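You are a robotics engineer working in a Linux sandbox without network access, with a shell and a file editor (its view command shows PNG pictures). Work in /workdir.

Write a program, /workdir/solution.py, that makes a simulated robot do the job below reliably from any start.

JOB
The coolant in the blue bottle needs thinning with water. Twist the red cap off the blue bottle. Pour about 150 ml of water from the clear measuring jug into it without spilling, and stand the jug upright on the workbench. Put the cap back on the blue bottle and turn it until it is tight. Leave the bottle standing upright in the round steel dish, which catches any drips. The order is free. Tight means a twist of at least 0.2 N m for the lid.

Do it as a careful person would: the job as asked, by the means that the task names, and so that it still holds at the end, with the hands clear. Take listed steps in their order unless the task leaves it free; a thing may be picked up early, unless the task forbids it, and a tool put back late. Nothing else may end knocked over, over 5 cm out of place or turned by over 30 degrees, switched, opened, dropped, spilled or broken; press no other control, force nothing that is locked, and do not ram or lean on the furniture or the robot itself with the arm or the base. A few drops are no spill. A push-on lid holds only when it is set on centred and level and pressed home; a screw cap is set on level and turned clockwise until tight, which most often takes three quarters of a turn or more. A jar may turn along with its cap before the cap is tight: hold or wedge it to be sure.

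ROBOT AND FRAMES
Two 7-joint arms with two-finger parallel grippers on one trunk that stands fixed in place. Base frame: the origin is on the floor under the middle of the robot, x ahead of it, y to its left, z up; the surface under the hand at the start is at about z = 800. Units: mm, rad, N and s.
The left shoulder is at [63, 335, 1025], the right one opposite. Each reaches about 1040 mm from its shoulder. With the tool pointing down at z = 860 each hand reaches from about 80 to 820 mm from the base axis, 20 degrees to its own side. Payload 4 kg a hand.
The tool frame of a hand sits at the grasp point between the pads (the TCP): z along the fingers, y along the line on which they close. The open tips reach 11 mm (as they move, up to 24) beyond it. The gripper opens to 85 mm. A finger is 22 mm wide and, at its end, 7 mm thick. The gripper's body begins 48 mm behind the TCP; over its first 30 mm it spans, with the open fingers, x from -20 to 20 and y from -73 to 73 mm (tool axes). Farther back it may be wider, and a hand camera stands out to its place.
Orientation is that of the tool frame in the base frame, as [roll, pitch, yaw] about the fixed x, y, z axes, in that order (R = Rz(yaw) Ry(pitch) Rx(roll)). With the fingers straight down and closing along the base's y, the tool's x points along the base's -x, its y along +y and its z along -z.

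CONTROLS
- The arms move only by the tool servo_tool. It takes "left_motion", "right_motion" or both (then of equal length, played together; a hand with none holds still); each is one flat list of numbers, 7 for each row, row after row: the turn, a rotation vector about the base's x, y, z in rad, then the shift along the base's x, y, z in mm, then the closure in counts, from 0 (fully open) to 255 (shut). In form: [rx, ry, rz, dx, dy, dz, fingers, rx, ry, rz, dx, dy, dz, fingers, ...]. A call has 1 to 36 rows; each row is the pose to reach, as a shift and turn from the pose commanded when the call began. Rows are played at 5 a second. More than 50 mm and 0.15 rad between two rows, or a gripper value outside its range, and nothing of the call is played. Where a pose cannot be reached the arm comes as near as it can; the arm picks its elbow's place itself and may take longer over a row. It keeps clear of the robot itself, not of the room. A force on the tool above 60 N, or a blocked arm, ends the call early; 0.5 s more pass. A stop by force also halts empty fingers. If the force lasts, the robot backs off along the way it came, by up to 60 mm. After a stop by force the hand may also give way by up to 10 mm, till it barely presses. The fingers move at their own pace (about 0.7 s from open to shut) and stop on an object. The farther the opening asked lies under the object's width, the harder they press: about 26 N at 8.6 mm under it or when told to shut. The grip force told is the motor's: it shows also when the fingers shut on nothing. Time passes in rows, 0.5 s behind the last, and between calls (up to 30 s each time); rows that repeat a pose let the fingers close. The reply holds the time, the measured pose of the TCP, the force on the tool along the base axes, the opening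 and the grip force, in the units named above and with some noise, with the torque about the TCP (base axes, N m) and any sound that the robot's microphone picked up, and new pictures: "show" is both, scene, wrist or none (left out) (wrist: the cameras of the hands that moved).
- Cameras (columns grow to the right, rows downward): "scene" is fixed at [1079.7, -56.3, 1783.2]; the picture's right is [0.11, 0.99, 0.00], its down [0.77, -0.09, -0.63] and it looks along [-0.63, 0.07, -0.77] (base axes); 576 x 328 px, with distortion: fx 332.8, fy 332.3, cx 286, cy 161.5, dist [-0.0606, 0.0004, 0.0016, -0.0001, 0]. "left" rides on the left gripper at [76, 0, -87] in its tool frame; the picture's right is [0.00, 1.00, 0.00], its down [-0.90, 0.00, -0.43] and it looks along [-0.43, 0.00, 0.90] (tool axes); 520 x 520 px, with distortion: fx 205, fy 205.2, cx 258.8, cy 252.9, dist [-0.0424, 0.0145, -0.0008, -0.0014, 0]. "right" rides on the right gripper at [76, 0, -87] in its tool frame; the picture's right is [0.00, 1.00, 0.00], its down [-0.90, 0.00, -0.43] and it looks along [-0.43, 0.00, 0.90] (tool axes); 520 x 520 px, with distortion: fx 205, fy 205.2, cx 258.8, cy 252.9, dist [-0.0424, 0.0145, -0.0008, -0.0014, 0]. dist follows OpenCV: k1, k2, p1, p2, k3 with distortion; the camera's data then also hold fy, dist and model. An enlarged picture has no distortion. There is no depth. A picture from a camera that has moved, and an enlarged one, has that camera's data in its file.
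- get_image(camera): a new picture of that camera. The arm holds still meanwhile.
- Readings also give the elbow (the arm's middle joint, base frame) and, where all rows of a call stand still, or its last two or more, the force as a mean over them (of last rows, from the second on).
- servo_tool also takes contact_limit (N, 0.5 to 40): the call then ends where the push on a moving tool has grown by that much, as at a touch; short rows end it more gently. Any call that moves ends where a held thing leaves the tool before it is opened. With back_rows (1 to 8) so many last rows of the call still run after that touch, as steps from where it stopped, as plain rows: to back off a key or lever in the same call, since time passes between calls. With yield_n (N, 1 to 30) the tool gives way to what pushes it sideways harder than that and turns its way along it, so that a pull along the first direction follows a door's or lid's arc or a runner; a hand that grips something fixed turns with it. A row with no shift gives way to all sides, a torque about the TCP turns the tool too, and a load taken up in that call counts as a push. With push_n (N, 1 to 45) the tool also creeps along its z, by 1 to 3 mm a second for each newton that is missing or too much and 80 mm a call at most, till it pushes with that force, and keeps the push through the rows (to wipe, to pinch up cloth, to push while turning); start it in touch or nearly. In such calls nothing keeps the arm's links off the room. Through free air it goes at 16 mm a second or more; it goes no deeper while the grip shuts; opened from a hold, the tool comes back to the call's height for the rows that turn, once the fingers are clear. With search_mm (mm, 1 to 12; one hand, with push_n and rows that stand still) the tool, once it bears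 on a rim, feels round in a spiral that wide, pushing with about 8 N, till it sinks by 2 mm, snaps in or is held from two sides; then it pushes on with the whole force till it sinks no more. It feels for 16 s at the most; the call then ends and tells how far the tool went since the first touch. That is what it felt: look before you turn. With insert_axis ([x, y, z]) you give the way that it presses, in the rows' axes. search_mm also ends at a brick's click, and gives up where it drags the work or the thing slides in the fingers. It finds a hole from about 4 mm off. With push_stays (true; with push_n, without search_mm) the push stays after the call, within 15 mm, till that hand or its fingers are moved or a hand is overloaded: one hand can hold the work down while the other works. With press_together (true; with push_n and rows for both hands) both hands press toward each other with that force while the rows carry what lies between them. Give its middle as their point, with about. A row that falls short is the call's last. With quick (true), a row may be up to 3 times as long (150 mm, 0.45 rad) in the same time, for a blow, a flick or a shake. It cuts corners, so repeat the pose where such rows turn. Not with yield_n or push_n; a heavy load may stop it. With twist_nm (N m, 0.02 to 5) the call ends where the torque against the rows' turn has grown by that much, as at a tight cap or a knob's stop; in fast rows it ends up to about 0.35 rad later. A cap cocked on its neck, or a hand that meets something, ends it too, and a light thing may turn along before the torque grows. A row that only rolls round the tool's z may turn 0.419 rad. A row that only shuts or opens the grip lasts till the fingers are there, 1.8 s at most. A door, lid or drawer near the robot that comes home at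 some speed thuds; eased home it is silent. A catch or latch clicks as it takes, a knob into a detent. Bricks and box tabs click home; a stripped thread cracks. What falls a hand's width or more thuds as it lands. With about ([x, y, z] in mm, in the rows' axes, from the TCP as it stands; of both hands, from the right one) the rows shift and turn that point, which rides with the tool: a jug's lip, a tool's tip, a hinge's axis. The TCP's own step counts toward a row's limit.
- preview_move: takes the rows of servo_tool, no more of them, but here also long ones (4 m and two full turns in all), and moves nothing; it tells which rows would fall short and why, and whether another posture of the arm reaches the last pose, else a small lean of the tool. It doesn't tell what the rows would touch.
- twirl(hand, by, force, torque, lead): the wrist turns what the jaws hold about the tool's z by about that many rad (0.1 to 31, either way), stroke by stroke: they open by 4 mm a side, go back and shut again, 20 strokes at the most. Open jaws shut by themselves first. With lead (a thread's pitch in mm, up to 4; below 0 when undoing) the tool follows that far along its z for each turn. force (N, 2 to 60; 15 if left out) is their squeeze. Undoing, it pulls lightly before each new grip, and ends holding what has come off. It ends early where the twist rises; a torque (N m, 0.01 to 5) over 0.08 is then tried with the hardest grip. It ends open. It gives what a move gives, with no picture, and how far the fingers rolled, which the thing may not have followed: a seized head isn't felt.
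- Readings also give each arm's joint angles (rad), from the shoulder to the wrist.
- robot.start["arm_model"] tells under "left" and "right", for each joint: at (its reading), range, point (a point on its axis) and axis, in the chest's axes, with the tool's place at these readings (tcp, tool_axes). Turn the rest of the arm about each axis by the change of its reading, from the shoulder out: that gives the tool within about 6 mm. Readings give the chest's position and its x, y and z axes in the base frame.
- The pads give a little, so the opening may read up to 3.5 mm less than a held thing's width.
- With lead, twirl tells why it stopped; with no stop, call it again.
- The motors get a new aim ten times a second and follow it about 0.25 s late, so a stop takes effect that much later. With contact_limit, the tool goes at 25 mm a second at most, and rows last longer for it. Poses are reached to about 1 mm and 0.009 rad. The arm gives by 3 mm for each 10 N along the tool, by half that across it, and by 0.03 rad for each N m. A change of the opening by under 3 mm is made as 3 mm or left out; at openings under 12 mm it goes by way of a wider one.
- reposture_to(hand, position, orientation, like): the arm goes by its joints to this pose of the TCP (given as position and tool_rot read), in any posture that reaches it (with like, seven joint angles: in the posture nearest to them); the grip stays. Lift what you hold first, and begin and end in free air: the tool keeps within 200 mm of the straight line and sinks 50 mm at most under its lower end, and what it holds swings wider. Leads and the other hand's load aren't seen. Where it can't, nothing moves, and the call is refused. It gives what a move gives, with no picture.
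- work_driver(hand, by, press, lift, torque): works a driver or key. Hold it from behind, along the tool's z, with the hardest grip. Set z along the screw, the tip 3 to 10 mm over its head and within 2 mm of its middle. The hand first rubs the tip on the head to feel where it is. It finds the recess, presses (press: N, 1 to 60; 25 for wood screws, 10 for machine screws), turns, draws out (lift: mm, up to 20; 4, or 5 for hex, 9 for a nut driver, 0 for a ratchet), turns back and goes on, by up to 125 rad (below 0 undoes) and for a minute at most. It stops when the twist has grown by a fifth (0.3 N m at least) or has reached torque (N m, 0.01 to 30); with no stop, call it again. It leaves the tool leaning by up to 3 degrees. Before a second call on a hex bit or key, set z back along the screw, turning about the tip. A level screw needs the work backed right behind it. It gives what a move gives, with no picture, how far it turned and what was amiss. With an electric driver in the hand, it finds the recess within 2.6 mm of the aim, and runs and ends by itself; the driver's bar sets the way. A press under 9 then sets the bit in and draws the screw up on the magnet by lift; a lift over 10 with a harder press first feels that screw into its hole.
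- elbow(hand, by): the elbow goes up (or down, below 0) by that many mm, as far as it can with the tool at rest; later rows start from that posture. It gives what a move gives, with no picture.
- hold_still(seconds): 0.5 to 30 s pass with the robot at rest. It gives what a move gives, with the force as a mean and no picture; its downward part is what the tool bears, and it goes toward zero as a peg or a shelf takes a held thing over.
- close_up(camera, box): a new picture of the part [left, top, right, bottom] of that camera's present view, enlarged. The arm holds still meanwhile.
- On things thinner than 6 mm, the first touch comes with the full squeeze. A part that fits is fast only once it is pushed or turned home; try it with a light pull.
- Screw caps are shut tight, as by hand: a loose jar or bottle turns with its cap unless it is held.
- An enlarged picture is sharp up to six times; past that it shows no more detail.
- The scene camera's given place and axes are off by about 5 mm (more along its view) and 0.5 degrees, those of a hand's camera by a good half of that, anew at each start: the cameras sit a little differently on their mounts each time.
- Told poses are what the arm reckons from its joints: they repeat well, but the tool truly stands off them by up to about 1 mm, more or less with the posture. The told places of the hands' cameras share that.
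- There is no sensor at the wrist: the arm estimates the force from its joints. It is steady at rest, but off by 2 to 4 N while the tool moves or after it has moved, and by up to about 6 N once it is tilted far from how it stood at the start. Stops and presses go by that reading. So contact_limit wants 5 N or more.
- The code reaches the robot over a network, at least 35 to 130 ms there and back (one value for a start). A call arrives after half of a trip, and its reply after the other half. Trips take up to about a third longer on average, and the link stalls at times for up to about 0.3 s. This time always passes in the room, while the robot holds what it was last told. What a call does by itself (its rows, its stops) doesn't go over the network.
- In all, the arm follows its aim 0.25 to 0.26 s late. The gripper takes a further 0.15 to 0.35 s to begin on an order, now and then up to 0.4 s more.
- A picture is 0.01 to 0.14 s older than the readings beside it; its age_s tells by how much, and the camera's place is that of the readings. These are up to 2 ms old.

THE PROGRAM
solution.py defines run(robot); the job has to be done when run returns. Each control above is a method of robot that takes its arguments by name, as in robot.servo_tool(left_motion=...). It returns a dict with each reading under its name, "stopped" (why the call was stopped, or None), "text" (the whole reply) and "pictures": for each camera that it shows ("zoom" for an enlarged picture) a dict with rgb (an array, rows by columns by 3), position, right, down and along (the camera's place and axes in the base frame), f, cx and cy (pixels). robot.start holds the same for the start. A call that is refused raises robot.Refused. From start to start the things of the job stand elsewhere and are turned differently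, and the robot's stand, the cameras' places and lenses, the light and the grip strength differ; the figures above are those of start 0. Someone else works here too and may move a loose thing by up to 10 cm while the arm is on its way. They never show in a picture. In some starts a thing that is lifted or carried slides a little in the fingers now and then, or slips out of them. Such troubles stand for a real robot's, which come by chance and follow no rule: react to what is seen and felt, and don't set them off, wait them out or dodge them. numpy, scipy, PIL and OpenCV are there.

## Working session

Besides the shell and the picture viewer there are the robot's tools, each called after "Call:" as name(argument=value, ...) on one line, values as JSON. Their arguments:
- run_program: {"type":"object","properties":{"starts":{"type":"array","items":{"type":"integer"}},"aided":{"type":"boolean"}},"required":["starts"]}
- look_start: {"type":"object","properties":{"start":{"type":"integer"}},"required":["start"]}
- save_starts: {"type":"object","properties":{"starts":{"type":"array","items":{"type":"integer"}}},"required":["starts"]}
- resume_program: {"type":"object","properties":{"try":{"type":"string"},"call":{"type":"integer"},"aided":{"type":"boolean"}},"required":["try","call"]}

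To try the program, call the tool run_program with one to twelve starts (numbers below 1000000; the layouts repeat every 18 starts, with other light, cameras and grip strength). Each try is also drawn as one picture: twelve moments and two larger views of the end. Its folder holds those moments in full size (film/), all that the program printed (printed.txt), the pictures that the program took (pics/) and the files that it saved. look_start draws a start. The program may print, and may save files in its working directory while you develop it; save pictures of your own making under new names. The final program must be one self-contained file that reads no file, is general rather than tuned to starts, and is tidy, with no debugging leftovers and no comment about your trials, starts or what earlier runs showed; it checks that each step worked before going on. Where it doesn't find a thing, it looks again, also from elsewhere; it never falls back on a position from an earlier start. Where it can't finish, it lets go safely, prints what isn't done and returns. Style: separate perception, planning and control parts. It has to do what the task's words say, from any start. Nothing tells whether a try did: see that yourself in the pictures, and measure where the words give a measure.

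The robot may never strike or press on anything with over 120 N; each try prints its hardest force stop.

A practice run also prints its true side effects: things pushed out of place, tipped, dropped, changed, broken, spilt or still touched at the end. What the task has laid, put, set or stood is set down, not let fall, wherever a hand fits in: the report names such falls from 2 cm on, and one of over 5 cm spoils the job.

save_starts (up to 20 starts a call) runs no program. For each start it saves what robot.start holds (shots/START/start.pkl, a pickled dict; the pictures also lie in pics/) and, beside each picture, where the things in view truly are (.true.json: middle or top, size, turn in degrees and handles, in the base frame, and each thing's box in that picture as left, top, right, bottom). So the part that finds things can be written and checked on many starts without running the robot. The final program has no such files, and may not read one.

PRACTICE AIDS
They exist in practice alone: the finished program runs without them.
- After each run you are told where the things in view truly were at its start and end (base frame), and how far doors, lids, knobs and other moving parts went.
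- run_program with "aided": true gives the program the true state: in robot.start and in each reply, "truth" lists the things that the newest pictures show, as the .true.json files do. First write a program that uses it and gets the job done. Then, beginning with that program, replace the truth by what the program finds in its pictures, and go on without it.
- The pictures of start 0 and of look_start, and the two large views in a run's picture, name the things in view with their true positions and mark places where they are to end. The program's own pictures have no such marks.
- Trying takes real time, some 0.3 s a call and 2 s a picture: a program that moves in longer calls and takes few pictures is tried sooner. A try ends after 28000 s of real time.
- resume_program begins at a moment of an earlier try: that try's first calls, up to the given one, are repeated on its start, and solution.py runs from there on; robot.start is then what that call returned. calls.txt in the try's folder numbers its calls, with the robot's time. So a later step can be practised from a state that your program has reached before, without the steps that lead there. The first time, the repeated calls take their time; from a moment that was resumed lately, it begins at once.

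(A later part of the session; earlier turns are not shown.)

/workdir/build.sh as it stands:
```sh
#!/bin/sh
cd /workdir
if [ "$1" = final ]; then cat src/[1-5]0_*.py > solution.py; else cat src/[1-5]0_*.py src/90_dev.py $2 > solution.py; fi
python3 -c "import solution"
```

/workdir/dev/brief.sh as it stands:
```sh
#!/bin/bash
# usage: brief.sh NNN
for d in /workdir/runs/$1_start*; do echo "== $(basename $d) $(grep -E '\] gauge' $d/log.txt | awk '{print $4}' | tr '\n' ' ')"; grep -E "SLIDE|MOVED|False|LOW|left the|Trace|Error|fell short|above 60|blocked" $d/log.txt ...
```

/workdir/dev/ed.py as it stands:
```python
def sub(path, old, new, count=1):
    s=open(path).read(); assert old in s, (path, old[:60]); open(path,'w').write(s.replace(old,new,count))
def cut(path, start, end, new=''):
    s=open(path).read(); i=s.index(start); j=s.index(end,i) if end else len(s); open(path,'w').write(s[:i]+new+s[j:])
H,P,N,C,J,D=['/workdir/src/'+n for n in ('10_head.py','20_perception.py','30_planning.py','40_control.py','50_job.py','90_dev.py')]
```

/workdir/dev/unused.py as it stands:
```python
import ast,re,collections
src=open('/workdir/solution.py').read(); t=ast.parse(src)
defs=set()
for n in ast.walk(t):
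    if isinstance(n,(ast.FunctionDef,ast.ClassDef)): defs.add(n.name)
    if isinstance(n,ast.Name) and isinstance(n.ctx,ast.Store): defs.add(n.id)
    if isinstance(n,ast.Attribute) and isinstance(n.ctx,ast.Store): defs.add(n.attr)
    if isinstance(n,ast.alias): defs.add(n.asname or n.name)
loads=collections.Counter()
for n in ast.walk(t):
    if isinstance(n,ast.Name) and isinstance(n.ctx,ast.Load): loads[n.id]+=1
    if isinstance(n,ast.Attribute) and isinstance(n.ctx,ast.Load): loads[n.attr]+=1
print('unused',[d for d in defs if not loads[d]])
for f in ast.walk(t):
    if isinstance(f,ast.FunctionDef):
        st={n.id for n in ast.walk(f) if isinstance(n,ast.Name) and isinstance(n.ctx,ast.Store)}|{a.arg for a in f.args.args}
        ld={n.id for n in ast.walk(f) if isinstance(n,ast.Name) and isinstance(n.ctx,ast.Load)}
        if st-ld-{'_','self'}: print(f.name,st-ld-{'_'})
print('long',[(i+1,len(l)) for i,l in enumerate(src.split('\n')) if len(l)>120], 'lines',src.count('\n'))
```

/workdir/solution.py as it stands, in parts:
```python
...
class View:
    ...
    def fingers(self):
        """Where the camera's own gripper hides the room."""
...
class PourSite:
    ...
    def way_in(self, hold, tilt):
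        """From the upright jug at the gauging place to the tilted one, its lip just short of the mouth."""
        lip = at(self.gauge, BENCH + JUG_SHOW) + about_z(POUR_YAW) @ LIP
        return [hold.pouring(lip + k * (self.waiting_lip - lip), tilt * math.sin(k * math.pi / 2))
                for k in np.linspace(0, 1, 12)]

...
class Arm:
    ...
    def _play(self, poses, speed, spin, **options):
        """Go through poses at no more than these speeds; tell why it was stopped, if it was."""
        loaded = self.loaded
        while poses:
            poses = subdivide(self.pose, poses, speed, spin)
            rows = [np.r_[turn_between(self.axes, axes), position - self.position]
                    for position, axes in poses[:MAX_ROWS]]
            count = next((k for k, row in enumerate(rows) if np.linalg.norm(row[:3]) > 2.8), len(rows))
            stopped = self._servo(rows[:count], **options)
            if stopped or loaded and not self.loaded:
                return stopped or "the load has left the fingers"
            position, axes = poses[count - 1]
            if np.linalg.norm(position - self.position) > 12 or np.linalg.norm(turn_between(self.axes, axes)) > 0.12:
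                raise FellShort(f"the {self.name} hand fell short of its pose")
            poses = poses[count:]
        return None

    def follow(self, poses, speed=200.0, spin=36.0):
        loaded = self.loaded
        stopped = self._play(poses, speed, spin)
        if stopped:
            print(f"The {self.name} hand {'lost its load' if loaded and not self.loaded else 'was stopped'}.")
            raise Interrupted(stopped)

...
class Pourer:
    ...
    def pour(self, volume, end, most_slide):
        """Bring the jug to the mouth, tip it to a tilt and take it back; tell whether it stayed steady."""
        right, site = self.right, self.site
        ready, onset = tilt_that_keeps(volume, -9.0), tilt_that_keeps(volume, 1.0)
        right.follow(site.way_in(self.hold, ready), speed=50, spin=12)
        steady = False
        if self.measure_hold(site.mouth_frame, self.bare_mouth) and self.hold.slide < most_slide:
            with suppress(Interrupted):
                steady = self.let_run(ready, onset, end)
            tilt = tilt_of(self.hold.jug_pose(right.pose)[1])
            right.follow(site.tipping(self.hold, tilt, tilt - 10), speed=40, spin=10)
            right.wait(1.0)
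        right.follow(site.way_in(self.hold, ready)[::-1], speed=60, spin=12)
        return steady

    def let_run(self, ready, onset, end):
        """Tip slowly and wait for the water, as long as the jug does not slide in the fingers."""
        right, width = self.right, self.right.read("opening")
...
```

Call:
run_program(starts=[164,165,166,167,168,169,170,171,172,173,174,175], aided=true)

```text
start 164: the program ran to its end; ended at 528 s after 240 calls; force stops 0; side effects: none; picture: runs/037_start164/film.png
truly, at the start (base frame, mm): coolant bottle middle [417.0, -64.0, 911.0], turned -115.0 degrees; measuring jug middle [482.0, -258.0, 872.0], turned 97.0 degrees; workbench top [783.0, 276.0, 800.0], turned -90.0 degrees; steel parts dish middle [739.0, -172.0, 821.0], turned -85.0 degrees; lid middle [417.0, -64.0, 1015.0], turned -115.0 degrees
truly, at the end (base frame, mm): coolant bottle middle [739.0, -170.0, 925.0], turned -97.0 degrees; measuring jug middle [526.0, -365.0, 872.0], turned -84.0 degrees; workbench top [783.0, 276.0, 800.0], turned -90.0 degrees; steel parts dish middle [739.0, -172.0, 821.0], turned -85.0 degrees; lid middle [739.0, -170.0, 1029.0], turned 84.0 degrees; new pump inlet nut middle [761.0, 43.0, 937.0], turned to -0.0 degrees (shut 0.0, open 360.0); new pump soap barb middle [853.0, -35.0, 880.0], slid to 0.0 (shut 0.0, open 0.0); extension bar middle [652.0, 50.0, 807.0], turned 2.0 degrees; spanner middle [675.0, 280.0, 804.0], turned -86.0 degrees; pliers middle [672.0, -362.0, 808.0], turned -82.0 degrees; new pump middle [850.0, 50.0, 876.0], turned 110.0 degrees; funnel middle [970.0, -180.0, 862.0], turned -60.0 degrees; socket middle [765.0, 208.0, 813.0], turned -75.0 degrees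; socket middle [769.0, 172.0, 813.0], turned -55.0 degrees; socket middle [769.0, 244.0, 813.0], turned -95.0 degrees; socket middle [765.0, 280.0, 813.0], turned -115.0 degrees
truly, parts that move: new pump inlet nut turns from 0 (shut) to 360 (open) degrees: -0 at the start, -0 to -0 on the way, -0 at the end; new pump soap barb slides from 0 (shut) to 0 (open) mm: 0 at the start, 0 to 0 on the way, 0 at the end
scrambled ([556.0, -35.0, 911.0], -41.0, 0) ([525.0, -367.0, 872.0], -83.0, 0)
Poured about 143 ml.
The job is done.

start 165: the program ran to its end; ended at 598 s after 266 calls; force stops 0; side effects: none; picture: runs/037_start165/film.png
truly, at the start (base frame, mm): coolant bottle middle [547.0, 105.0, 911.0], turned -59.0 degrees; measuring jug middle [575.0, -285.0, 872.0], turned 124.0 degrees; workbench top [833.0, 326.0, 800.0], turned -90.0 degrees; steel parts dish middle [775.0, -120.0, 821.0], turned -90.0 degrees; lid middle [547.0, 105.0, 1015.0], turned -59.0 degrees
truly, at the end (base frame, mm): coolant bottle middle [776.0, -121.0, 925.0], turned -93.0 degrees; measuring jug middle [552.0, -211.0, 872.0], turned -115.0 degrees; workbench top [833.0, 326.0, 800.0], turned -90.0 degrees; steel parts dish middle [775.0, -120.0, 821.0], turned -90.0 degrees; lid middle [776.0, -121.0, 1029.0], turned 143.0 degrees; new pump inlet nut middle [811.0, 93.0, 937.0], turned to -0.0 degrees (shut 0.0, open 360.0); new pump soap barb middle [903.0, 15.0, 880.0], slid to 0.0 (shut 0.0, open 0.0); pliers middle [723.0, -312.0, 808.0], turned -82.0 degrees; extension bar middle [702.0, 100.0, 807.0], turned 2.0 degrees; new pump middle [900.0, 100.0, 876.0], turned 110.0 degrees; spanner middle [725.0, 330.0, 804.0], turned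 -86.0 degrees; funnel middle [1020.0, -130.0, 862.0], turned -60.0 degrees; socket middle [815.0, 258.0, 813.0], turned -75.0 degrees; socket middle [819.0, 222.0, 813.0], turned -55.0 degrees; socket middle [819.0, 294.0, 813.0], turned -95.0 degrees; socket middle [815.0, 330.0, 813.0], turned -115.0 degrees
truly, parts that move: new pump inlet nut turns from 0 (shut) to 360 (open) degrees: -0 at the start, -0 to -0 on the way, -0 at the end; new pump soap barb slides from 0 (shut) to 0 (open) mm: 0 at the start, 0 to 0 on the way, 0 at the end
The right hand was stopped.
scrambled ([594.0, -49.0, 911.0], -38.0, 0) ([549.0, -210.0, 872.0], -128.0, 0)
Poured about 139 ml.
The job is done.

start 166: the program ran to its end; ended at 550 s after 240 calls; force stops 0; side effects: none; picture: runs/037_start166/film.png
truly, at the start (base frame, mm): coolant bottle middle [543.0, -156.0, 911.0], turned 24.0 degrees; measuring jug middle [567.0, -311.0, 872.0], turned -180.0 degrees; workbench top [833.0, 276.0, 800.0], turned -90.0 degrees; steel parts dish middle [807.0, -175.0, 821.0], turned -170.0 degrees; lid middle [543.0, -156.0, 1015.0], turned 24.0 degrees
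truly, at the end (base frame, mm): coolant bottle middle [806.0, -175.0, 925.0], turned 83.0 degrees; measuring jug middle [481.0, -349.0, 872.0], turned -139.0 degrees; workbench top [833.0, 276.0, 800.0], turned -90.0 degrees; steel parts dish middle [807.0, -175.0, 821.0], turned -170.0 degrees; lid middle [806.0, -175.0, 1029.0], turned -88.0 degrees; new pump inlet nut middle [811.0, 43.0, 937.0], turned to -0.0 degrees (shut 0.0, open 360.0); new pump soap barb middle [903.0, -35.0, 880.0], slid to 0.0 (shut 0.0, open 0.0); extension bar middle [702.0, 50.0, 807.0], turned 2.0 degrees; new pump middle [900.0, 50.0, 876.0], turned 110.0 degrees; pliers middle [722.0, -362.0, 808.0], turned -82.0 degrees; funnel middle [1020.0, -180.0, 862.0], turned -60.0 degrees; spanner middle [725.0, 280.0, 804.0], turned -86.0 degrees; socket middle [819.0, 172.0, 813.0], turned -55.0 degrees; socket middle [815.0, 208.0, 813.0], turned -75.0 degrees; socket middle [819.0, 244.0, 813.0], turned -95.0 degrees; socket middle [815.0, 280.0, 813.0], turned -115.0 degrees
truly, parts that move: new pump inlet nut turns from 0 (shut) to 360 (open) degrees: -0 at the start, -0 to -0 on the way, -0 at the end; new pump soap barb slides from 0 (shut) to 0 (open) mm: 0 at the start, 0 to 0 on the way, 0 at the end
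scrambled ([597.0, -78.0, 911.0], 77.0, 0) ([482.0, -349.0, 872.0], -139.0, 0)
Poured about 145 ml.
The job is done.

start 167: the program ran to its end; ended at 542 s after 239 calls; force stops 0; side effects: none; picture: runs/037_start167/film.png
truly, at the start (base frame, mm): coolant bottle middle [495.0, -260.0, 911.0], turned -25.0 degrees; measuring jug middle [460.0, -428.0, 872.0], turned -46.0 degrees; workbench top [783.0, 226.0, 800.0], turned -90.0 degrees; steel parts dish middle [725.0, -220.0, 821.0], turned -90.0 degrees; lid middle [495.0, -260.0, 1015.0], turned -25.0 degrees
truly, at the end (base frame, mm): coolant bottle middle [723.0, -219.0, 925.0], turned -97.0 degrees; measuring jug middle [468.0, -398.0, 872.0], turned -16.0 degrees; workbench top [783.0, 226.0, 800.0], turned -90.0 degrees; steel parts dish middle [725.0, -220.0, 821.0], turned -90.0 degrees; lid middle [723.0, -219.0, 1029.0], turned 83.0 degrees; new pump inlet nut middle [761.0, -7.0, 937.0], turned to -0.0 degrees (shut 0.0, open 360.0); new pump soap barb middle [853.0, -85.0, 880.0], slid to 0.0 (shut 0.0, open 0.0); spanner middle [675.0, 230.0, 804.0], turned -86.0 degrees; pliers middle [672.0, -412.0, 808.0], turned -82.0 degrees; new pump middle [850.0, 0.0, 876.0], turned 110.0 degrees; extension bar middle [652.0, 0.0, 807.0], turned 2.0 degrees; socket middle [765.0, 158.0, 813.0], turned -75.0 degrees; socket middle [769.0, 194.0, 813.0], turned -95.0 degrees; socket middle [765.0, 230.0, 813.0], turned -115.0 degrees; funnel middle [970.0, -230.0, 862.0], turned -60.0 degrees; socket middle [769.0, 122.0, 813.0], turned -55.0 degrees
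truly, parts that move: new pump inlet nut turns from 0 (shut) to 360 (open) degrees: -0 at the start, -0 to -0 on the way, -0 at the end; new pump soap barb slides from 0 (shut) to 0 (open) mm: 0 at the start, 0 to 0 on the way, 0 at the end
scrambled ([453.0, 56.0, 911.0], -112.0, 0) ([468.0, -398.0, 872.0], -16.0, 0)
Poured about 144 ml.
The job is done.

start 168: the program ran to its end; ended at 598 s after 276 calls; force stops 0; side effects: none; picture: runs/037_start168/film.png
truly, at the start (base frame, mm): coolant bottle middle [494.0, -90.0, 911.0], turned 3.0 degrees; measuring jug middle [482.0, -302.0, 872.0], turned 60.0 degrees; workbench top [833.0, 326.0, 800.0], turned -90.0 degrees; steel parts dish middle [775.0, -120.0, 821.0], turned -90.0 degrees; lid middle [494.0, -90.0, 1015.0], turned 3.0 degrees
truly, at the end (base frame, mm): coolant bottle middle [774.0, -120.0, 925.0], turned 84.0 degrees; measuring jug middle [573.0, -286.0, 872.0], turned 7.0 degrees; workbench top [833.0, 326.0, 800.0], turned -90.0 degrees; steel parts dish middle [775.0, -120.0, 821.0], turned -90.0 degrees; lid middle [774.0, -120.0, 1029.0], turned -91.0 degrees; new pump inlet nut middle [811.0, 93.0, 937.0], turned to -0.0 degrees (shut 0.0, open 360.0); new pump soap barb middle [903.0, 15.0, 880.0], slid to 0.0 (shut 0.0, open 0.0); extension bar middle [702.0, 100.0, 807.0], turned 2.0 degrees; pliers middle [723.0, -312.0, 808.0], turned -82.0 degrees; new pump middle [900.0, 100.0, 876.0], turned 110.0 degrees; funnel middle [1020.0, -130.0, 862.0], turned -60.0 degrees; spanner middle [725.0, 330.0, 804.0], turned -86.0 degrees; socket middle [819.0, 222.0, 813.0], turned -55.0 degrees; socket middle [815.0, 258.0, 813.0], turned -75.0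 degrees; socket middle [819.0, 294.0, 813.0], turned -95.0 degrees
truly, parts that move: new pump inlet nut turns from 0 (shut) to 360 (open) degrees: -0 at the start, -0 to -0 on the way, -0 at the end; new pump soap barb slides from 0 (shut) to 0 (open) mm: 0 at the start, 0 to 0 on the way, 0 at the end
scrambled ([524.0, 120.0, 911.0], 115.0, 0) ([555.0, -296.0, 872.0], 12.0, 0)
The jug has slid in the fingers.
The jug has slid far down in the fingers.
Poured about 152 ml.
The job is done.

start 169: the program ran to its end; ended at 581 s after 248 calls; force stops 0; side effects: none; picture: runs/037_start169/film.png
truly, at the start (base frame, mm): coolant bottle middle [387.0, -112.0, 911.0], turned -40.0 degrees; measuring jug middle [416.0, -331.0, 872.0], turned -173.0 degrees; workbench top [733.0, 326.0, 800.0], turned -90.0 degrees; steel parts dish middle [675.0, -120.0, 821.0], turned -90.0 degrees; lid middle [387.0, -112.0, 1015.0], turned -40.0 degrees
truly, at the end (base frame, mm): coolant bottle middle [676.0, -120.0, 925.0], turned -96.0 degrees; measuring jug middle [397.0, -268.0, 872.0], turned 146.0 degrees; workbench top [733.0, 326.0, 800.0], turned -90.0 degrees; steel parts dish middle [675.0, -120.0, 821.0], turned -90.0 degrees; lid middle [676.0, -120.0, 1029.0], turned 129.0 degrees; new pump inlet nut middle [711.0, 93.0, 937.0], turned to -0.0 degrees (shut 0.0, open 360.0); extension bar middle [602.0, 100.0, 807.0], turned 2.0 degrees; new pump soap barb middle [803.0, 15.0, 880.0], slid to 0.0 (shut 0.0, open 0.0); spanner middle [625.0, 330.0, 804.0], turned -86.0 degrees; socket middle [719.0, 222.0, 813.0], turned -55.0 degrees; pliers middle [623.0, -312.0, 808.0], turned -82.0 degrees; socket middle [715.0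, 258.0, 813.0], turned -75.0 degrees; new pump middle [800.0, 100.0, 876.0], turned 110.0 degrees; socket middle [719.0, 294.0, 813.0], turned -95.0 degrees; socket middle [715.0, 330.0, 813.0], turned -115.0 degrees; funnel middle [920.0, -130.0, 862.0], turned -60.0 degrees
truly, parts that move: new pump inlet nut turns from 0 (shut) to 360 (open) degrees: -0 at the start, -0 to -0 on the way, -0 at the end; new pump soap barb slides from 0 (shut) to 0 (open) mm: 0 at the start, 0 to 0 on the way, 0 at the end
scrambled ([417.0, 161.0, 911.0], -57.0, 0) ([394.0, -266.0, 872.0], 146.0, 0)
Poured about 154 ml.
The job is done.

start 170: the program ran to its end; ended at 560 s after 252 calls; force stops 0; side effects: none; picture: runs/037_start170/film.png
truly, at the start (base frame, mm): coolant bottle middle [480.0, -99.0, 911.0], turned -137.0 degrees; measuring jug middle [503.0, -381.0, 872.0], turned 2.0 degrees; workbench top [833.0, 276.0, 800.0], turned -90.0 degrees; steel parts dish middle [709.0, -171.0, 821.0], turned 0.0 degrees; lid middle [480.0, -99.0, 1015.0], turned -137.0 degrees
truly, at the end (base frame, mm): coolant bottle middle [708.0, -171.0, 925.0], turned -95.0 degrees; measuring jug middle [555.0, -393.0, 872.0], turned -131.0 degrees; workbench top [833.0, 276.0, 800.0], turned -90.0 degrees; steel parts dish middle [709.0, -171.0, 821.0], turned 0.0 degrees; lid middle [708.0, -171.0, 1029.0], turned 88.0 degrees; new pump inlet nut middle [811.0, 43.0, 937.0], turned to -0.0 degrees (shut 0.0, open 360.0); new pump soap barb middle [903.0, -35.0, 880.0], slid to 0.0 (shut 0.0, open 0.0); extension bar middle [702.0, 50.0, 807.0], turned 2.0 degrees; pliers middle [722.0, -362.0, 808.0], turned -82.0 degrees; spanner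 middle [725.0, 280.0, 804.0], turned -86.0 degrees; new pump middle [900.0, 50.0, 876.0], turned 110.0 degrees; socket middle [815.0, 208.0, 813.0], turned -75.0 degrees; socket middle [819.0, 172.0, 813.0], turned -55.0 degrees; socket middle [819.0, 244.0, 813.0], turned -95.0 degrees; socket middle [815.0, 280.0, 813.0], turned -115.0 degrees; funnel middle [1020.0, -180.0, 862.0], turned -60.0 degrees
truly, parts that move: new pump inlet nut turns from 0 (shut) to 360 (open) degrees: -0 at the start, -0 to -0 on the way, -0 at the end; new pump soap barb slides from 0 (shut) to 0 (open) mm: 0 at the start, 0 to 0 on the way, 0 at the end
scrambled ([534.0, -38.0, 911.0], -25.0, 0) ([552.0, -390.0, 872.0], -137.0, 0)
Poured about 155 ml.
The job is done.

start 171: the program ran to its end; ended at 586 s after 246 calls; force stops 0; side effects: none; picture: runs/037_start171/film.png
truly, at the start (base frame, mm): coolant bottle middle [429.0, -159.0, 911.0], turned -118.0 degrees; measuring jug middle [390.0, -370.0, 872.0], turned -25.0 degrees; workbench top [733.0, 226.0, 800.0], turned -90.0 degrees; steel parts dish middle [675.0, -220.0, 821.0], turned -90.0 degrees; lid middle [429.0, -159.0, 1015.0], turned -118.0 degrees
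truly, at the end (base frame, mm): coolant bottle middle [676.0, -222.0, 925.0], turned -97.0 degrees; measuring jug middle [475.0, -358.0, 872.0], turned 108.0 degrees; workbench top [733.0, 226.0, 800.0], turned -90.0 degrees; steel parts dish middle [675.0, -220.0, 821.0], turned -90.0 degrees; lid middle [676.0, -222.0, 1029.0], turned 132.0 degrees; new pump inlet nut middle [711.0, -7.0, 937.0], turned to -0.0 degrees (shut 0.0, open 360.0); new pump soap barb middle [803.0, -85.0, 880.0], slid to 0.0 (shut 0.0, open 0.0); spanner middle [625.0, 230.0, 804.0], turned -86.0 degrees; extension bar middle [602.0, 0.0, 807.0], turned 2.0 degrees; pliers middle [622.0, -412.0, 808.0], turned -82.0 degrees; socket middle [715.0, 158.0, 813.0], turned -75.0 degrees; socket middle [719.0, 194.0, 813.0], turned -95.0 degrees; socket middle [715.0, 230.0, 813.0], turned -115.0 degrees; new pump middle [800.0, 0.0, 876.0], turned 110.0 degrees; socket middle [719.0, 122.0, 813.0], turned -55.0 degrees; funnel middle [920.0, -230.0, 862.0], turned -60.0 degrees
truly, parts that move: new pump inlet nut turns from 0 (shut) to 360 (open) degrees: -0 at the start, -0 to -0 on the way, -0 at the end; right washer wheel turns from 0 (shut) to 360 (open) degrees: 0 at the start, 0 to 0 on the way, 0 at the end; new pump soap barb slides from 0 (shut) to 0 (open) mm: 0 at the start, 0 to 0 on the way, 0 at the end
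scrambled ([430.0, -126.0, 911.0], -65.0, 0) ([473.0, -358.0, 872.0], 108.0, 0)
Poured about 156 ml.
The job is done.

start 172: the program ran to its end; ended at 562 s after 243 calls; force stops 0; side effects: none; picture: runs/037_start172/film.png
truly, at the start (base frame, mm): coolant bottle middle [383.0, -97.0, 911.0], turned -72.0 degrees; measuring jug middle [447.0, -437.0, 872.0], turned -16.0 degrees; workbench top [732.0, 227.0, 800.0], turned -90.0 degrees; steel parts dish middle [675.0, -220.0, 821.0], turned -90.0 degrees; lid middle [383.0, -97.0, 1015.0], turned -73.0 degrees
truly, at the end (base frame, mm): coolant bottle middle [672.0, -220.0, 925.0], turned -95.0 degrees; measuring jug middle [440.0, -440.0, 872.0], turned -31.0 degrees; workbench top [732.0, 227.0, 800.0], turned -90.0 degrees; steel parts dish middle [675.0, -220.0, 821.0], turned -90.0 degrees; lid middle [672.0, -220.0, 1029.0], turned 133.0 degrees; new pump inlet nut middle [711.0, -7.0, 937.0], turned to -0.0 degrees (shut 0.0, open 360.0); spanner middle [625.0, 230.0, 804.0], turned -86.0 degrees; new pump soap barb middle [803.0, -84.0, 880.0], slid to 0.0 (shut 0.0, open 0.0); extension bar middle [602.0, 0.0, 807.0], turned 2.0 degrees; socket middle [715.0, 158.0, 813.0], turned -75.0 degrees; socket middle [719.0, 194.0, 813.0], turned -95.0 degrees; socket middle [715.0, 230.0, 813.0], turned -115.0 degrees; pliers middle [623.0, -412.0, 808.0], turned -82.0 degrees; new pump middle [800.0, 0.0, 876.0], turned 110.0 degrees; socket middle [719.0, 122.0, 813.0], turned -55.0 degrees; funnel middle [920.0, -230.0, 862.0], turned -60.0 degrees
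truly, parts that move: new pump inlet nut turns from 0 (shut) to 360 (open) degrees: -0 at the start, -0 to -0 on the way, -0 at the end; new pump soap barb slides from 0 (shut) to 0 (open) mm: 0 at the start, 0 to 0 on the way, 0 at the end; right washer wheel turns from 0 (shut) to 360 (open) degrees: 0 at the start, 0 to 0 on the way, 0 at the end
scrambled ([476.0, -221.0, 911.0], -52.0, 0) ([440.0, -440.0, 872.0], -31.0, 0)
Poured about 155 ml.
The job is done.

start 173: the program ran to its end; ended at 621 s after 271 calls; force stops 0; side effects: none; picture: runs/037_start173/film.png
truly, at the start (base frame, mm): coolant bottle middle [412.0, 47.0, 911.0], turned 35.0 degrees; measuring jug middle [440.0, -214.0, 872.0], turned -84.0 degrees; workbench top [733.0, 226.0, 800.0], turned -90.0 degrees; steel parts dish middle [675.0, -220.0, 821.0], turned -90.0 degrees; lid middle [412.0, 47.0, 1015.0], turned 35.0 degrees
truly, at the end (base frame, mm): coolant bottle middle [672.0, -220.0, 925.0], turned 84.0 degrees; measuring jug middle [422.0, -376.0, 872.0], turned -87.0 degrees; workbench top [733.0, 226.0, 800.0], turned -90.0 degrees; steel parts dish middle [675.0, -220.0, 821.0], turned -90.0 degrees; lid middle [672.0, -220.0, 1029.0], turned -45.0 degrees; new pump inlet nut middle [711.0, -7.0, 937.0], turned to -0.0 degrees (shut 0.0, open 360.0); new pump soap barb middle [803.0, -85.0, 880.0], slid to 0.0 (shut 0.0, open 0.0); spanner middle [625.0, 230.0, 804.0], turned -86.0 degrees; extension bar middle [602.0, 0.0, 807.0], turned 2.0 degrees; socket middle [715.0, 158.0, 813.0], turned -75.0 degrees; pliers middle [622.0, -412.0, 808.0], turned -82.0 degrees; socket middle [719.0, 194.0, 813.0], turned -95.0 degrees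; socket middle [715.0, 230.0, 813.0], turned -115.0 degrees; new pump middle [800.0, 0.0, 876.0], turned 110.0 degrees; socket middle [719.0, 122.0, 813.0], turned -55.0 degrees; funnel middle [920.0, -230.0, 862.0], turned -60.0 degrees
truly, parts that move: new pump inlet nut turns from 0 (shut) to 360 (open) degrees: -0 at the start, -0 to -0 on the way, -0 at the end; new pump soap barb slides from 0 (shut) to 0 (open) mm: 0 at the start, 0 to 0 on the way, 0 at the end; right washer wheel turns from 0 (shut) to 360 (open) degrees: 0 at the start, 0 to 0 on the way, 0 at the end
scrambled ([510.0, -148.0, 911.0], 87.0, 0) ([418.0, -373.0, 872.0], -89.0, 0)
The jug has slid in the fingers.
Poured about 152 ml.
The job is done.

start 174: the program ran to its end; ended at 544 s after 251 calls; force stops 0; side effects: none; picture: runs/037_start174/film.png
truly, at the start (base frame, mm): coolant bottle middle [433.0, -13.0, 911.0], turned 70.0 degrees; measuring jug middle [479.0, -304.0, 872.0], turned -119.0 degrees; workbench top [783.0, 276.0, 800.0], turned -90.0 degrees; steel parts dish middle [725.0, -170.0, 821.0], turned -90.0 degrees; lid middle [433.0, -13.0, 1015.0], turned 70.0 degrees
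truly, at the end (base frame, mm): coolant bottle middle [725.0, -169.0, 925.0], turned 83.0 degrees; measuring jug middle [451.0, -321.0, 872.0], turned -31.0 degrees; workbench top [783.0, 276.0, 800.0], turned -90.0 degrees; steel parts dish middle [725.0, -170.0, 821.0], turned -90.0 degrees; lid middle [725.0, -169.0, 1029.0], turned -97.0 degrees; new pump inlet nut middle [761.0, 43.0, 937.0], turned to -0.0 degrees (shut 0.0, open 360.0); new pump soap barb middle [853.0, -35.0, 880.0], slid to 0.0 (shut 0.0, open 0.0); extension bar middle [652.0, 50.0, 807.0], turned 2.0 degrees; spanner middle [675.0, 280.0, 804.0], turned -86.0 degrees; pliers middle [672.0, -362.0, 808.0], turned -82.0 degrees; new pump middle [850.0, 50.0, 876.0], turned 110.0 degrees; socket middle [765.0, 208.0, 813.0], turned -75.0 degrees; socket middle [769.0, 172.0, 813.0], turned -55.0 degrees; funnel middle [970.0, -180.0, 862.0], turned -60.0 degrees; socket middle [769.0, 244.0, 813.0], turned -95.0 degrees; socket middle [765.0, 280.0, 813.0], turned -115.0 degrees
truly, parts that move: new pump inlet nut turns from 0 (shut) to 360 (open) degrees: -0 at the start, -0 to -0 on the way, -0 at the end; new pump soap barb slides from 0 (shut) to 0 (open) mm: 0 at the start, 0 to 0 on the way, 0 at the end
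scrambled ([444.0, -7.0, 911.0], 109.0, 0) ([451.0, -324.0, 872.0], -34.0, 0)
Poured about 142 ml.
The job is done.

start 175: the program ran to its end; ended at 515 s after 234 calls; force stops 0; side effects: none; picture: runs/037_start175/film.png
truly, at the start (base frame, mm): coolant bottle middle [579.0, 118.0, 911.0], turned 176.0 degrees; measuring jug middle [522.0, -243.0, 872.0], turned 27.0 degrees; workbench top [833.0, 276.0, 800.0], turned -90.0 degrees; steel parts dish middle [803.0, -174.0, 821.0], turned -172.0 degrees; lid middle [579.0, 118.0, 1015.0], turned 176.0 degrees
truly, at the end (base frame, mm): coolant bottle middle [803.0, -175.0, 925.0], turned -96.0 degrees; measuring jug middle [503.0, -347.0, 872.0], turned 1.0 degrees; workbench top [833.0, 276.0, 800.0], turned -90.0 degrees; steel parts dish middle [803.0, -174.0, 821.0], turned -172.0 degrees; lid middle [803.0, -175.0, 1029.0], turned 83.0 degrees; new pump inlet nut middle [811.0, 43.0, 937.0], turned to -0.0 degrees (shut 0.0, open 360.0); new pump soap barb middle [903.0, -35.0, 880.0], slid to 0.0 (shut 0.0, open 0.0); new pump middle [900.0, 50.0, 876.0], turned 110.0 degrees; pliers middle [722.0, -362.0, 808.0], turned -82.0 degrees; spanner middle [725.0, 280.0, 804.0], turned -86.0 degrees; extension bar middle [702.0, 50.0, 807.0], turned 2.0 degrees; funnel middle [1020.0, -180.0, 862.0], turned -60.0 degrees; socket middle [815.0, 208.0, 813.0], turned -75.0 degrees; socket middle [819.0, 172.0, 813.0], turned -55.0 degrees; socket middle [819.0, 244.0, 813.0], turned -95.0 degrees; lid middle [1185.0, -205.0, 1015.0], turned -80.0 degrees
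truly, parts that move: new pump inlet nut turns from 0 (shut) to 360 (open) degrees: -0 at the start, -0 to -0 on the way, -0 at the end; new pump soap barb slides from 0 (shut) to 0 (open) mm: 0 at the start, 0 to 0 on the way, 0 at the end
scrambled ([593.0, -128.0, 911.0], -80.0, 0) ([503.0, -348.0, 872.0], 1.0, 0)
Poured about 147 ml.
The job is done.
```

```bash
cd /workdir; dev/brief.sh 037 | cut -c1-165 | grep -v "SLIDE.*lid"; grep -B3 -A6 "stopped in" runs/037_start165/log.txt | cut -c1-260; sed -n '/SCRAMBLED/,$p' runs/037_start168/log.txt | sed -n '/uncap/,/put_back.*$/p' | cut -c1-170 | head -5;  grep -n -E "jug|measure_hold|gauge|put_back|\] take|pour" runs/037_start168/log.txt | sed -n '12,70p' | cut -c1-170
```

```text
== 037_start164 290.6 147.8 
== 037_start165 298.0 298.0 159.2 
  [20 t38] servo_tool move<carry_bottle<bring_bottle | stopped in row 5 (right hand): the held thing left the tool; the commanded pose is now the measured one  R [53
[45 t76] confirm_jug False 
  SLIDE [58 t117] measuring jug [1.4 0.3 6.1] 2 49.0 turn<present<_scramble
  SLIDE [174 t377] measuring jug [0.6 0.5 5.3] 1 49.0 move<carry<present
  SLIDE [183 t404] measuring jug [ 0.9 -0.2  3.7] 51 47.9 pour<add<pour_water
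[185 t411] pour False 
  SLIDE [210 t482] measuring jug [0.3 1.8 5.4] 2 47.2 move<carry<put_back
== 037_start166 319.2 174.0 
== 037_start167 341.0 196.5 
== 037_start168 364.5 366.0 212.6 
  SLIDE [43 t85] measuring jug [0.3 1.1 8.1] 2 48.8 move<carry<put_back
  SLIDE [154 t325] measuring jug [ 0.5  2.  11.8] 4 48.8 move<carry<present
  SLIDE [179 t374] measuring jug [ 2.2 13.  40.6] 14 52.3 move<carry<present
  SLIDE [181 t377] measuring jug [-1.4 -5.6 -3.2] 9 49.9 feel<lower<put_back
  SLIDE [211 t451] measuring jug [0.8 0.5 3.9] 1 49.1 pour<add<pour_water
== 037_start169 287.8 134.0 
[35 t65] confirm_jug False 
  SLIDE [216 t504] coolant bottle [ -1.4  -0.6 -16.5] 0 39.3 feel_round<seat_cap<recap
== 037_start170 290.2 287.8 135.0 
  SLIDE [44 t89] measuring jug [-1.6  0.7  3.6] 1 49.1 turn<put_back<_scramble
  SLIDE [46 t93] measuring jug [-1.2  0.5  4. ] 2 48.4 move<carry<put_back
  SLIDE [167 t365] measuring jug [2.8 1.3 4.9] 53 48.8 pour<add<pour_water
[169 t372] pour False 
  SLIDE [184 t419] measuring jug [2.7 0.3 6.2] 3 48.1 pour<add<pour_water
== 037_start171 323.1 166.9 
== 037_start172 335.3 180.2 
== 037_start173 324.9 323.5 324.2 172.8 
  SLIDE [43 t86] measuring jug [-0.3  1.5 16.9] 4 47.5 move<carry<put_back
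  SLIDE [156 t336] measuring jug [1.9 1.2 8.6] 2 48.8 move<carry<present
  SLIDE [166 t368] measuring jug [ 1.2 -0.3  8.1] 2 47.5 pour<add<pour_water
[166 t368] pour False 
  SLIDE [188 t421] measuring jug [ 0.4 -0.2  4.8] 1 49.2 turn<present<add
  SLIDE [205 t471] measuring jug [-0.2  1.2  6.1] 2 48.8 pour<add<pour_water
  SLIDE [214 t491] measuring jug [-0.1  1.1  3.9] 2 48.5 move<carry<put_back
== 037_start174 303.6 187.9 161.2 
  SLIDE [40 t72] measuring jug [0.9 1.8 4.4] 1 49.2 turn<present<_scramble
  SLIDE [169 t359] measuring jug [1.9 0.6 7.1] 2 48.8 pour<add<pour_water
[169 t359] pour False 
  SLIDE [218 t464] coolant bottle [ -0.5  -0.  -20.7] 0 39.3 feel<seat_cap<recap
== 037_start175 327.1 179.9 
[7 t22] locate_bottle  err [ 1.1 -1.9] 1.0 ([547.0, 105.0, 911.0], -59.0, 0)
[12 t27] locate_bottle  err [ 1.9 -2.7] 1.0 ([547.0, 105.0, 911.0], -59.0, 0)
[18 t35] take_bottle True err [ 1.6 -0.7] 1.0 ([548.0, 104.0, 912.0], -59.0, 1)
  [20 t38] servo_tool move<carry_bottle<bring_bottle | stopped in row 5 (right hand): the held thing left the tool; the commanded pose is now the measured one  R [539.5, 77.2, 1051.9] 16.9
[24 t42] locate_bottle  err [ 2.4 -1.9] 0.0 ([543.0, 92.0, 911.0], -55.0, 0)
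[30 t50] take_bottle True err [ 0.9 -0.8] 0.0 ([545.0, 91.0, 912.0], -55.0, 1)
  [35 t62] servo_tool feel<lower<set_down | touch  R [499.0, -29.5, 1028.7] 39.2
[39 t66] locate_bottle  err [ 1.  -2.6] 0.5 ([500.0, -29.0, 911.0], -95.0, 0)
[42 t68] locate_jug  err [-0.5 -4.7] 0.0 s0.99 ([575.0, -285.0, 872.0], 124.0, 0)
[45 t76] confirm_jug False 
  [132 t278] twirl twirl<uncap | it has come off its thread and is still held ['fingers rolled: -6.301', 'strokes: 4'] R [488.5, -12.1, 1037.0] 39.4
  SLIDE [132 t278] coolant bottle [0.6 0.4 8.4] 0 39.4 twirl<uncap
  [138 t298] servo_tool feel<lower<park_cap | touch  R [609.2, -70.3, 824.7] 39.4
[140 t300] park_cap  
[141 t300] cap_on_neck  
20:[82 t168] locate_jug  err [1.6 2.4] -0.1 s1.00 ([555.0, -296.0, 872.0], 12.0, 0)
23:[95 t184] take_bottle True err [0.7 1.5] 0.5 ([523.0, 121.0, 912.0], 115.0, 0)
34:[147 t309] locate_jug  err [0.1 0.8] -0.5 s1.00 ([555.0, -296.0, 872.0], 12.0, 0)
35:[150 t315] confirm_jug True 
36:[153 t321] take  
37:  SLIDE [154 t325] measuring jug [ 0.5  2.  11.8] 4 48.8 move<carry<present
38:[159 t333] measure_hold True hold [0.1 0.  9. ] pitch 3.7 w48.8 tilt 3.4 z 142 err [-0.5  0.3 -1.1] T3
39:[162 t338] measure_hold True hold [0.1 0.  8.9] pitch 3.9 w48.8 tilt 0.3 z 151 err [-0.1  0.2 -0.9] T1
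40:[162 t338] gauge 364.5 
41:  [167 t349] servo_tool feel<lower<put_back | touch  R [616.8, -282.9, 916.2] 48.8
42:[169 t353] put_back  
43:[172 t358] locate_jug  err [0.1 1.4] 0.4 s0.99 ([554.0, -295.0, 872.0], 11.0, 0)
44:[175 t364] confirm_jug True 
45:[178 t371] take  
46:  SLIDE [179 t374] measuring jug [ 2.2 13.  40.6] 14 52.3 move<carry<present
47:  [181 t377] servo_tool feel<lower<put_back | touch  R [617.5, -280.6, 957.2] 49.9
48:  SLIDE [181 t377] measuring jug [-1.4 -5.6 -3.2] 9 49.9 feel<lower<put_back
49:  [182 t379] servo_tool feel<lower<put_back | touch  R [617.4, -280.5, 953.7] 49.9
50:  [183 t380] servo_tool feel<lower<put_back | touch  R [616.5, -280.6, 954.2] 49.9
51:[185 t383] put_back  
52:[188 t388] locate_jug  err [0.5 1. ] 0.3 s0.99 ([572.0, -287.0, 872.0], 9.0, 0)
53:[191 t394] confirm_jug True 
54:[194 t400] take  
55:[200 t411] measure_hold True hold [1.7 0.  2.1] pitch 0.4 w49.5 tilt 0.6 z 152 err [-0.1 -1.  -1.7] T0
56:[200 t411] gauge 366.0 
57:[202 t419] measure_hold True hold [0.8 0.  1.5] pitch 0.4 w49.9 tilt 47.7 z 203 err [ 0.5 -0.9 -0.3] T47
58:  SLIDE [211 t451] measuring jug [0.8 0.5 3.9] 1 49.1 pour<add<pour_water
59:[211 t451] pour True 
60:[214 t455] measure_hold True hold [1.1 0.  3.7] pitch 1.5 w49.1 tilt 1.2 z 151 err [-0.2 -0.1 -1.3] T1
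61:[217 t459] measure_hold True hold [1.4 0.  3.9] pitch 1.5 w49.1 tilt 0.3 z 171 err [-0.7 -0.3 -0.7] T1
62:[217 t459] gauge 212.6 
64:  [222 t470] servo_tool feel<lower<put_back | touch  R [634.0, -276.1, 911.5] 49.1
65:[224 t473] put_back  
66:[227 t478] locate_jug  err [-0.3  1. ] 0.4 s1.00 ([573.0, -286.0, 872.0], 7.0, 0)
79:[263 t574] take_bottle True err [0.8 0.8] -0.5 ([488.0, -11.0, 912.0], 83.0, 0)
```

```bash
cd /workdir && grep -h "twirl<tighten_cap\|twirl.*tighten" runs/03[47]_*/log.txt | sed 's/^ *\[[0-9]* t[0-9]*\] //; s/R \[.*//' | sed 's/fingers rolled: [0-9.]*/fingers rolled: X/' | sort | uniq -c; grep -h "twirl<tighten" runs/03[47]_*/log.txt | grep -o "fingers rolled: [0-9.]*" | awk '{print $3}' | tr '\n' ' '; grep -h -l "stripp\|crack" runs/*/log.txt | head
```

```text
     24 twirl twirl<tighten_cap<recap | the twist at the wrist rose to the torque asked for ['fingers rolled: X', 'strokes: 4'] 
4.573 4.555 4.573 4.573 4.73 4.73 4.73 4.73 4.73 4.73 4.73 4.73 4.573 4.73 4.625 4.747 4.73 4.73 4.73 4.398 4.555 4.555 4.73 4.73 
```

```bash
cd /workdir/dev && python3 - <<'EOF'
from ed import *
sub(C, '''        loaded = self.loaded
        stopped = self._play(poses, speed, spin)
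        if stopped:
            print(f"The {self.name} hand {'lost its load' if loaded and not self.loaded else 'was stopped'}.")
''', '''        stopped = self._play(poses, speed, spin)
        if stopped:
            print(f"A move ended early: {stopped}.")
''')
sub(J, '''        right.follow(site.way_in(self.hold, ready)[::-1], speed=60, spin=12)
        return steady
''', '''        right.follow(site.way_in(self.hold, ready)[::-1], speed=60, spin=12)
        if not steady:
            print("The pour was broken off: the jug was not seen to lie still in the fingers.")
        return steady
''')
EOF
cd /workdir && ./build.sh final && python3 dev/unused.py && cp solution.py dev/final_v2.py && grep -n "#" solution.py | grep -v -- "-----" ; md5sum solution.py
```

```text
unused ['_', '__init__', 'run']
long [] lines 1674
19:# The job and the shapes of its things
26:CAP_SKIRT = (19.1, -2.1), (19.65, -22.8)  # radius and height under the top, at its upper and lower end
32:# The jug's own frame: origin under the middle of its body, x toward the spout, z up.
149:# Perception: from pictures to places
317:# The cap and the bottle
385:# The jug and the dish
495:# Things seen from the side
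588:# The bench
630:# Planning: from places to poses of the tool
638:BOTTLE_CARRY = CAP_HEIGHT + 2  # low, yet the foot does not drag while the fingers still have the cap
927:# Control: moving the arms and taking pictures
1109:# The job, step by step
1399:    # Moving the bottle by its cap
1437:    # Steadying the bottle
1507:    # The cap
1595:    # The water
1604:    # The dish
1641:    # The whole
ab7379138071abdf1b5df8736fba999a  solution.py
```

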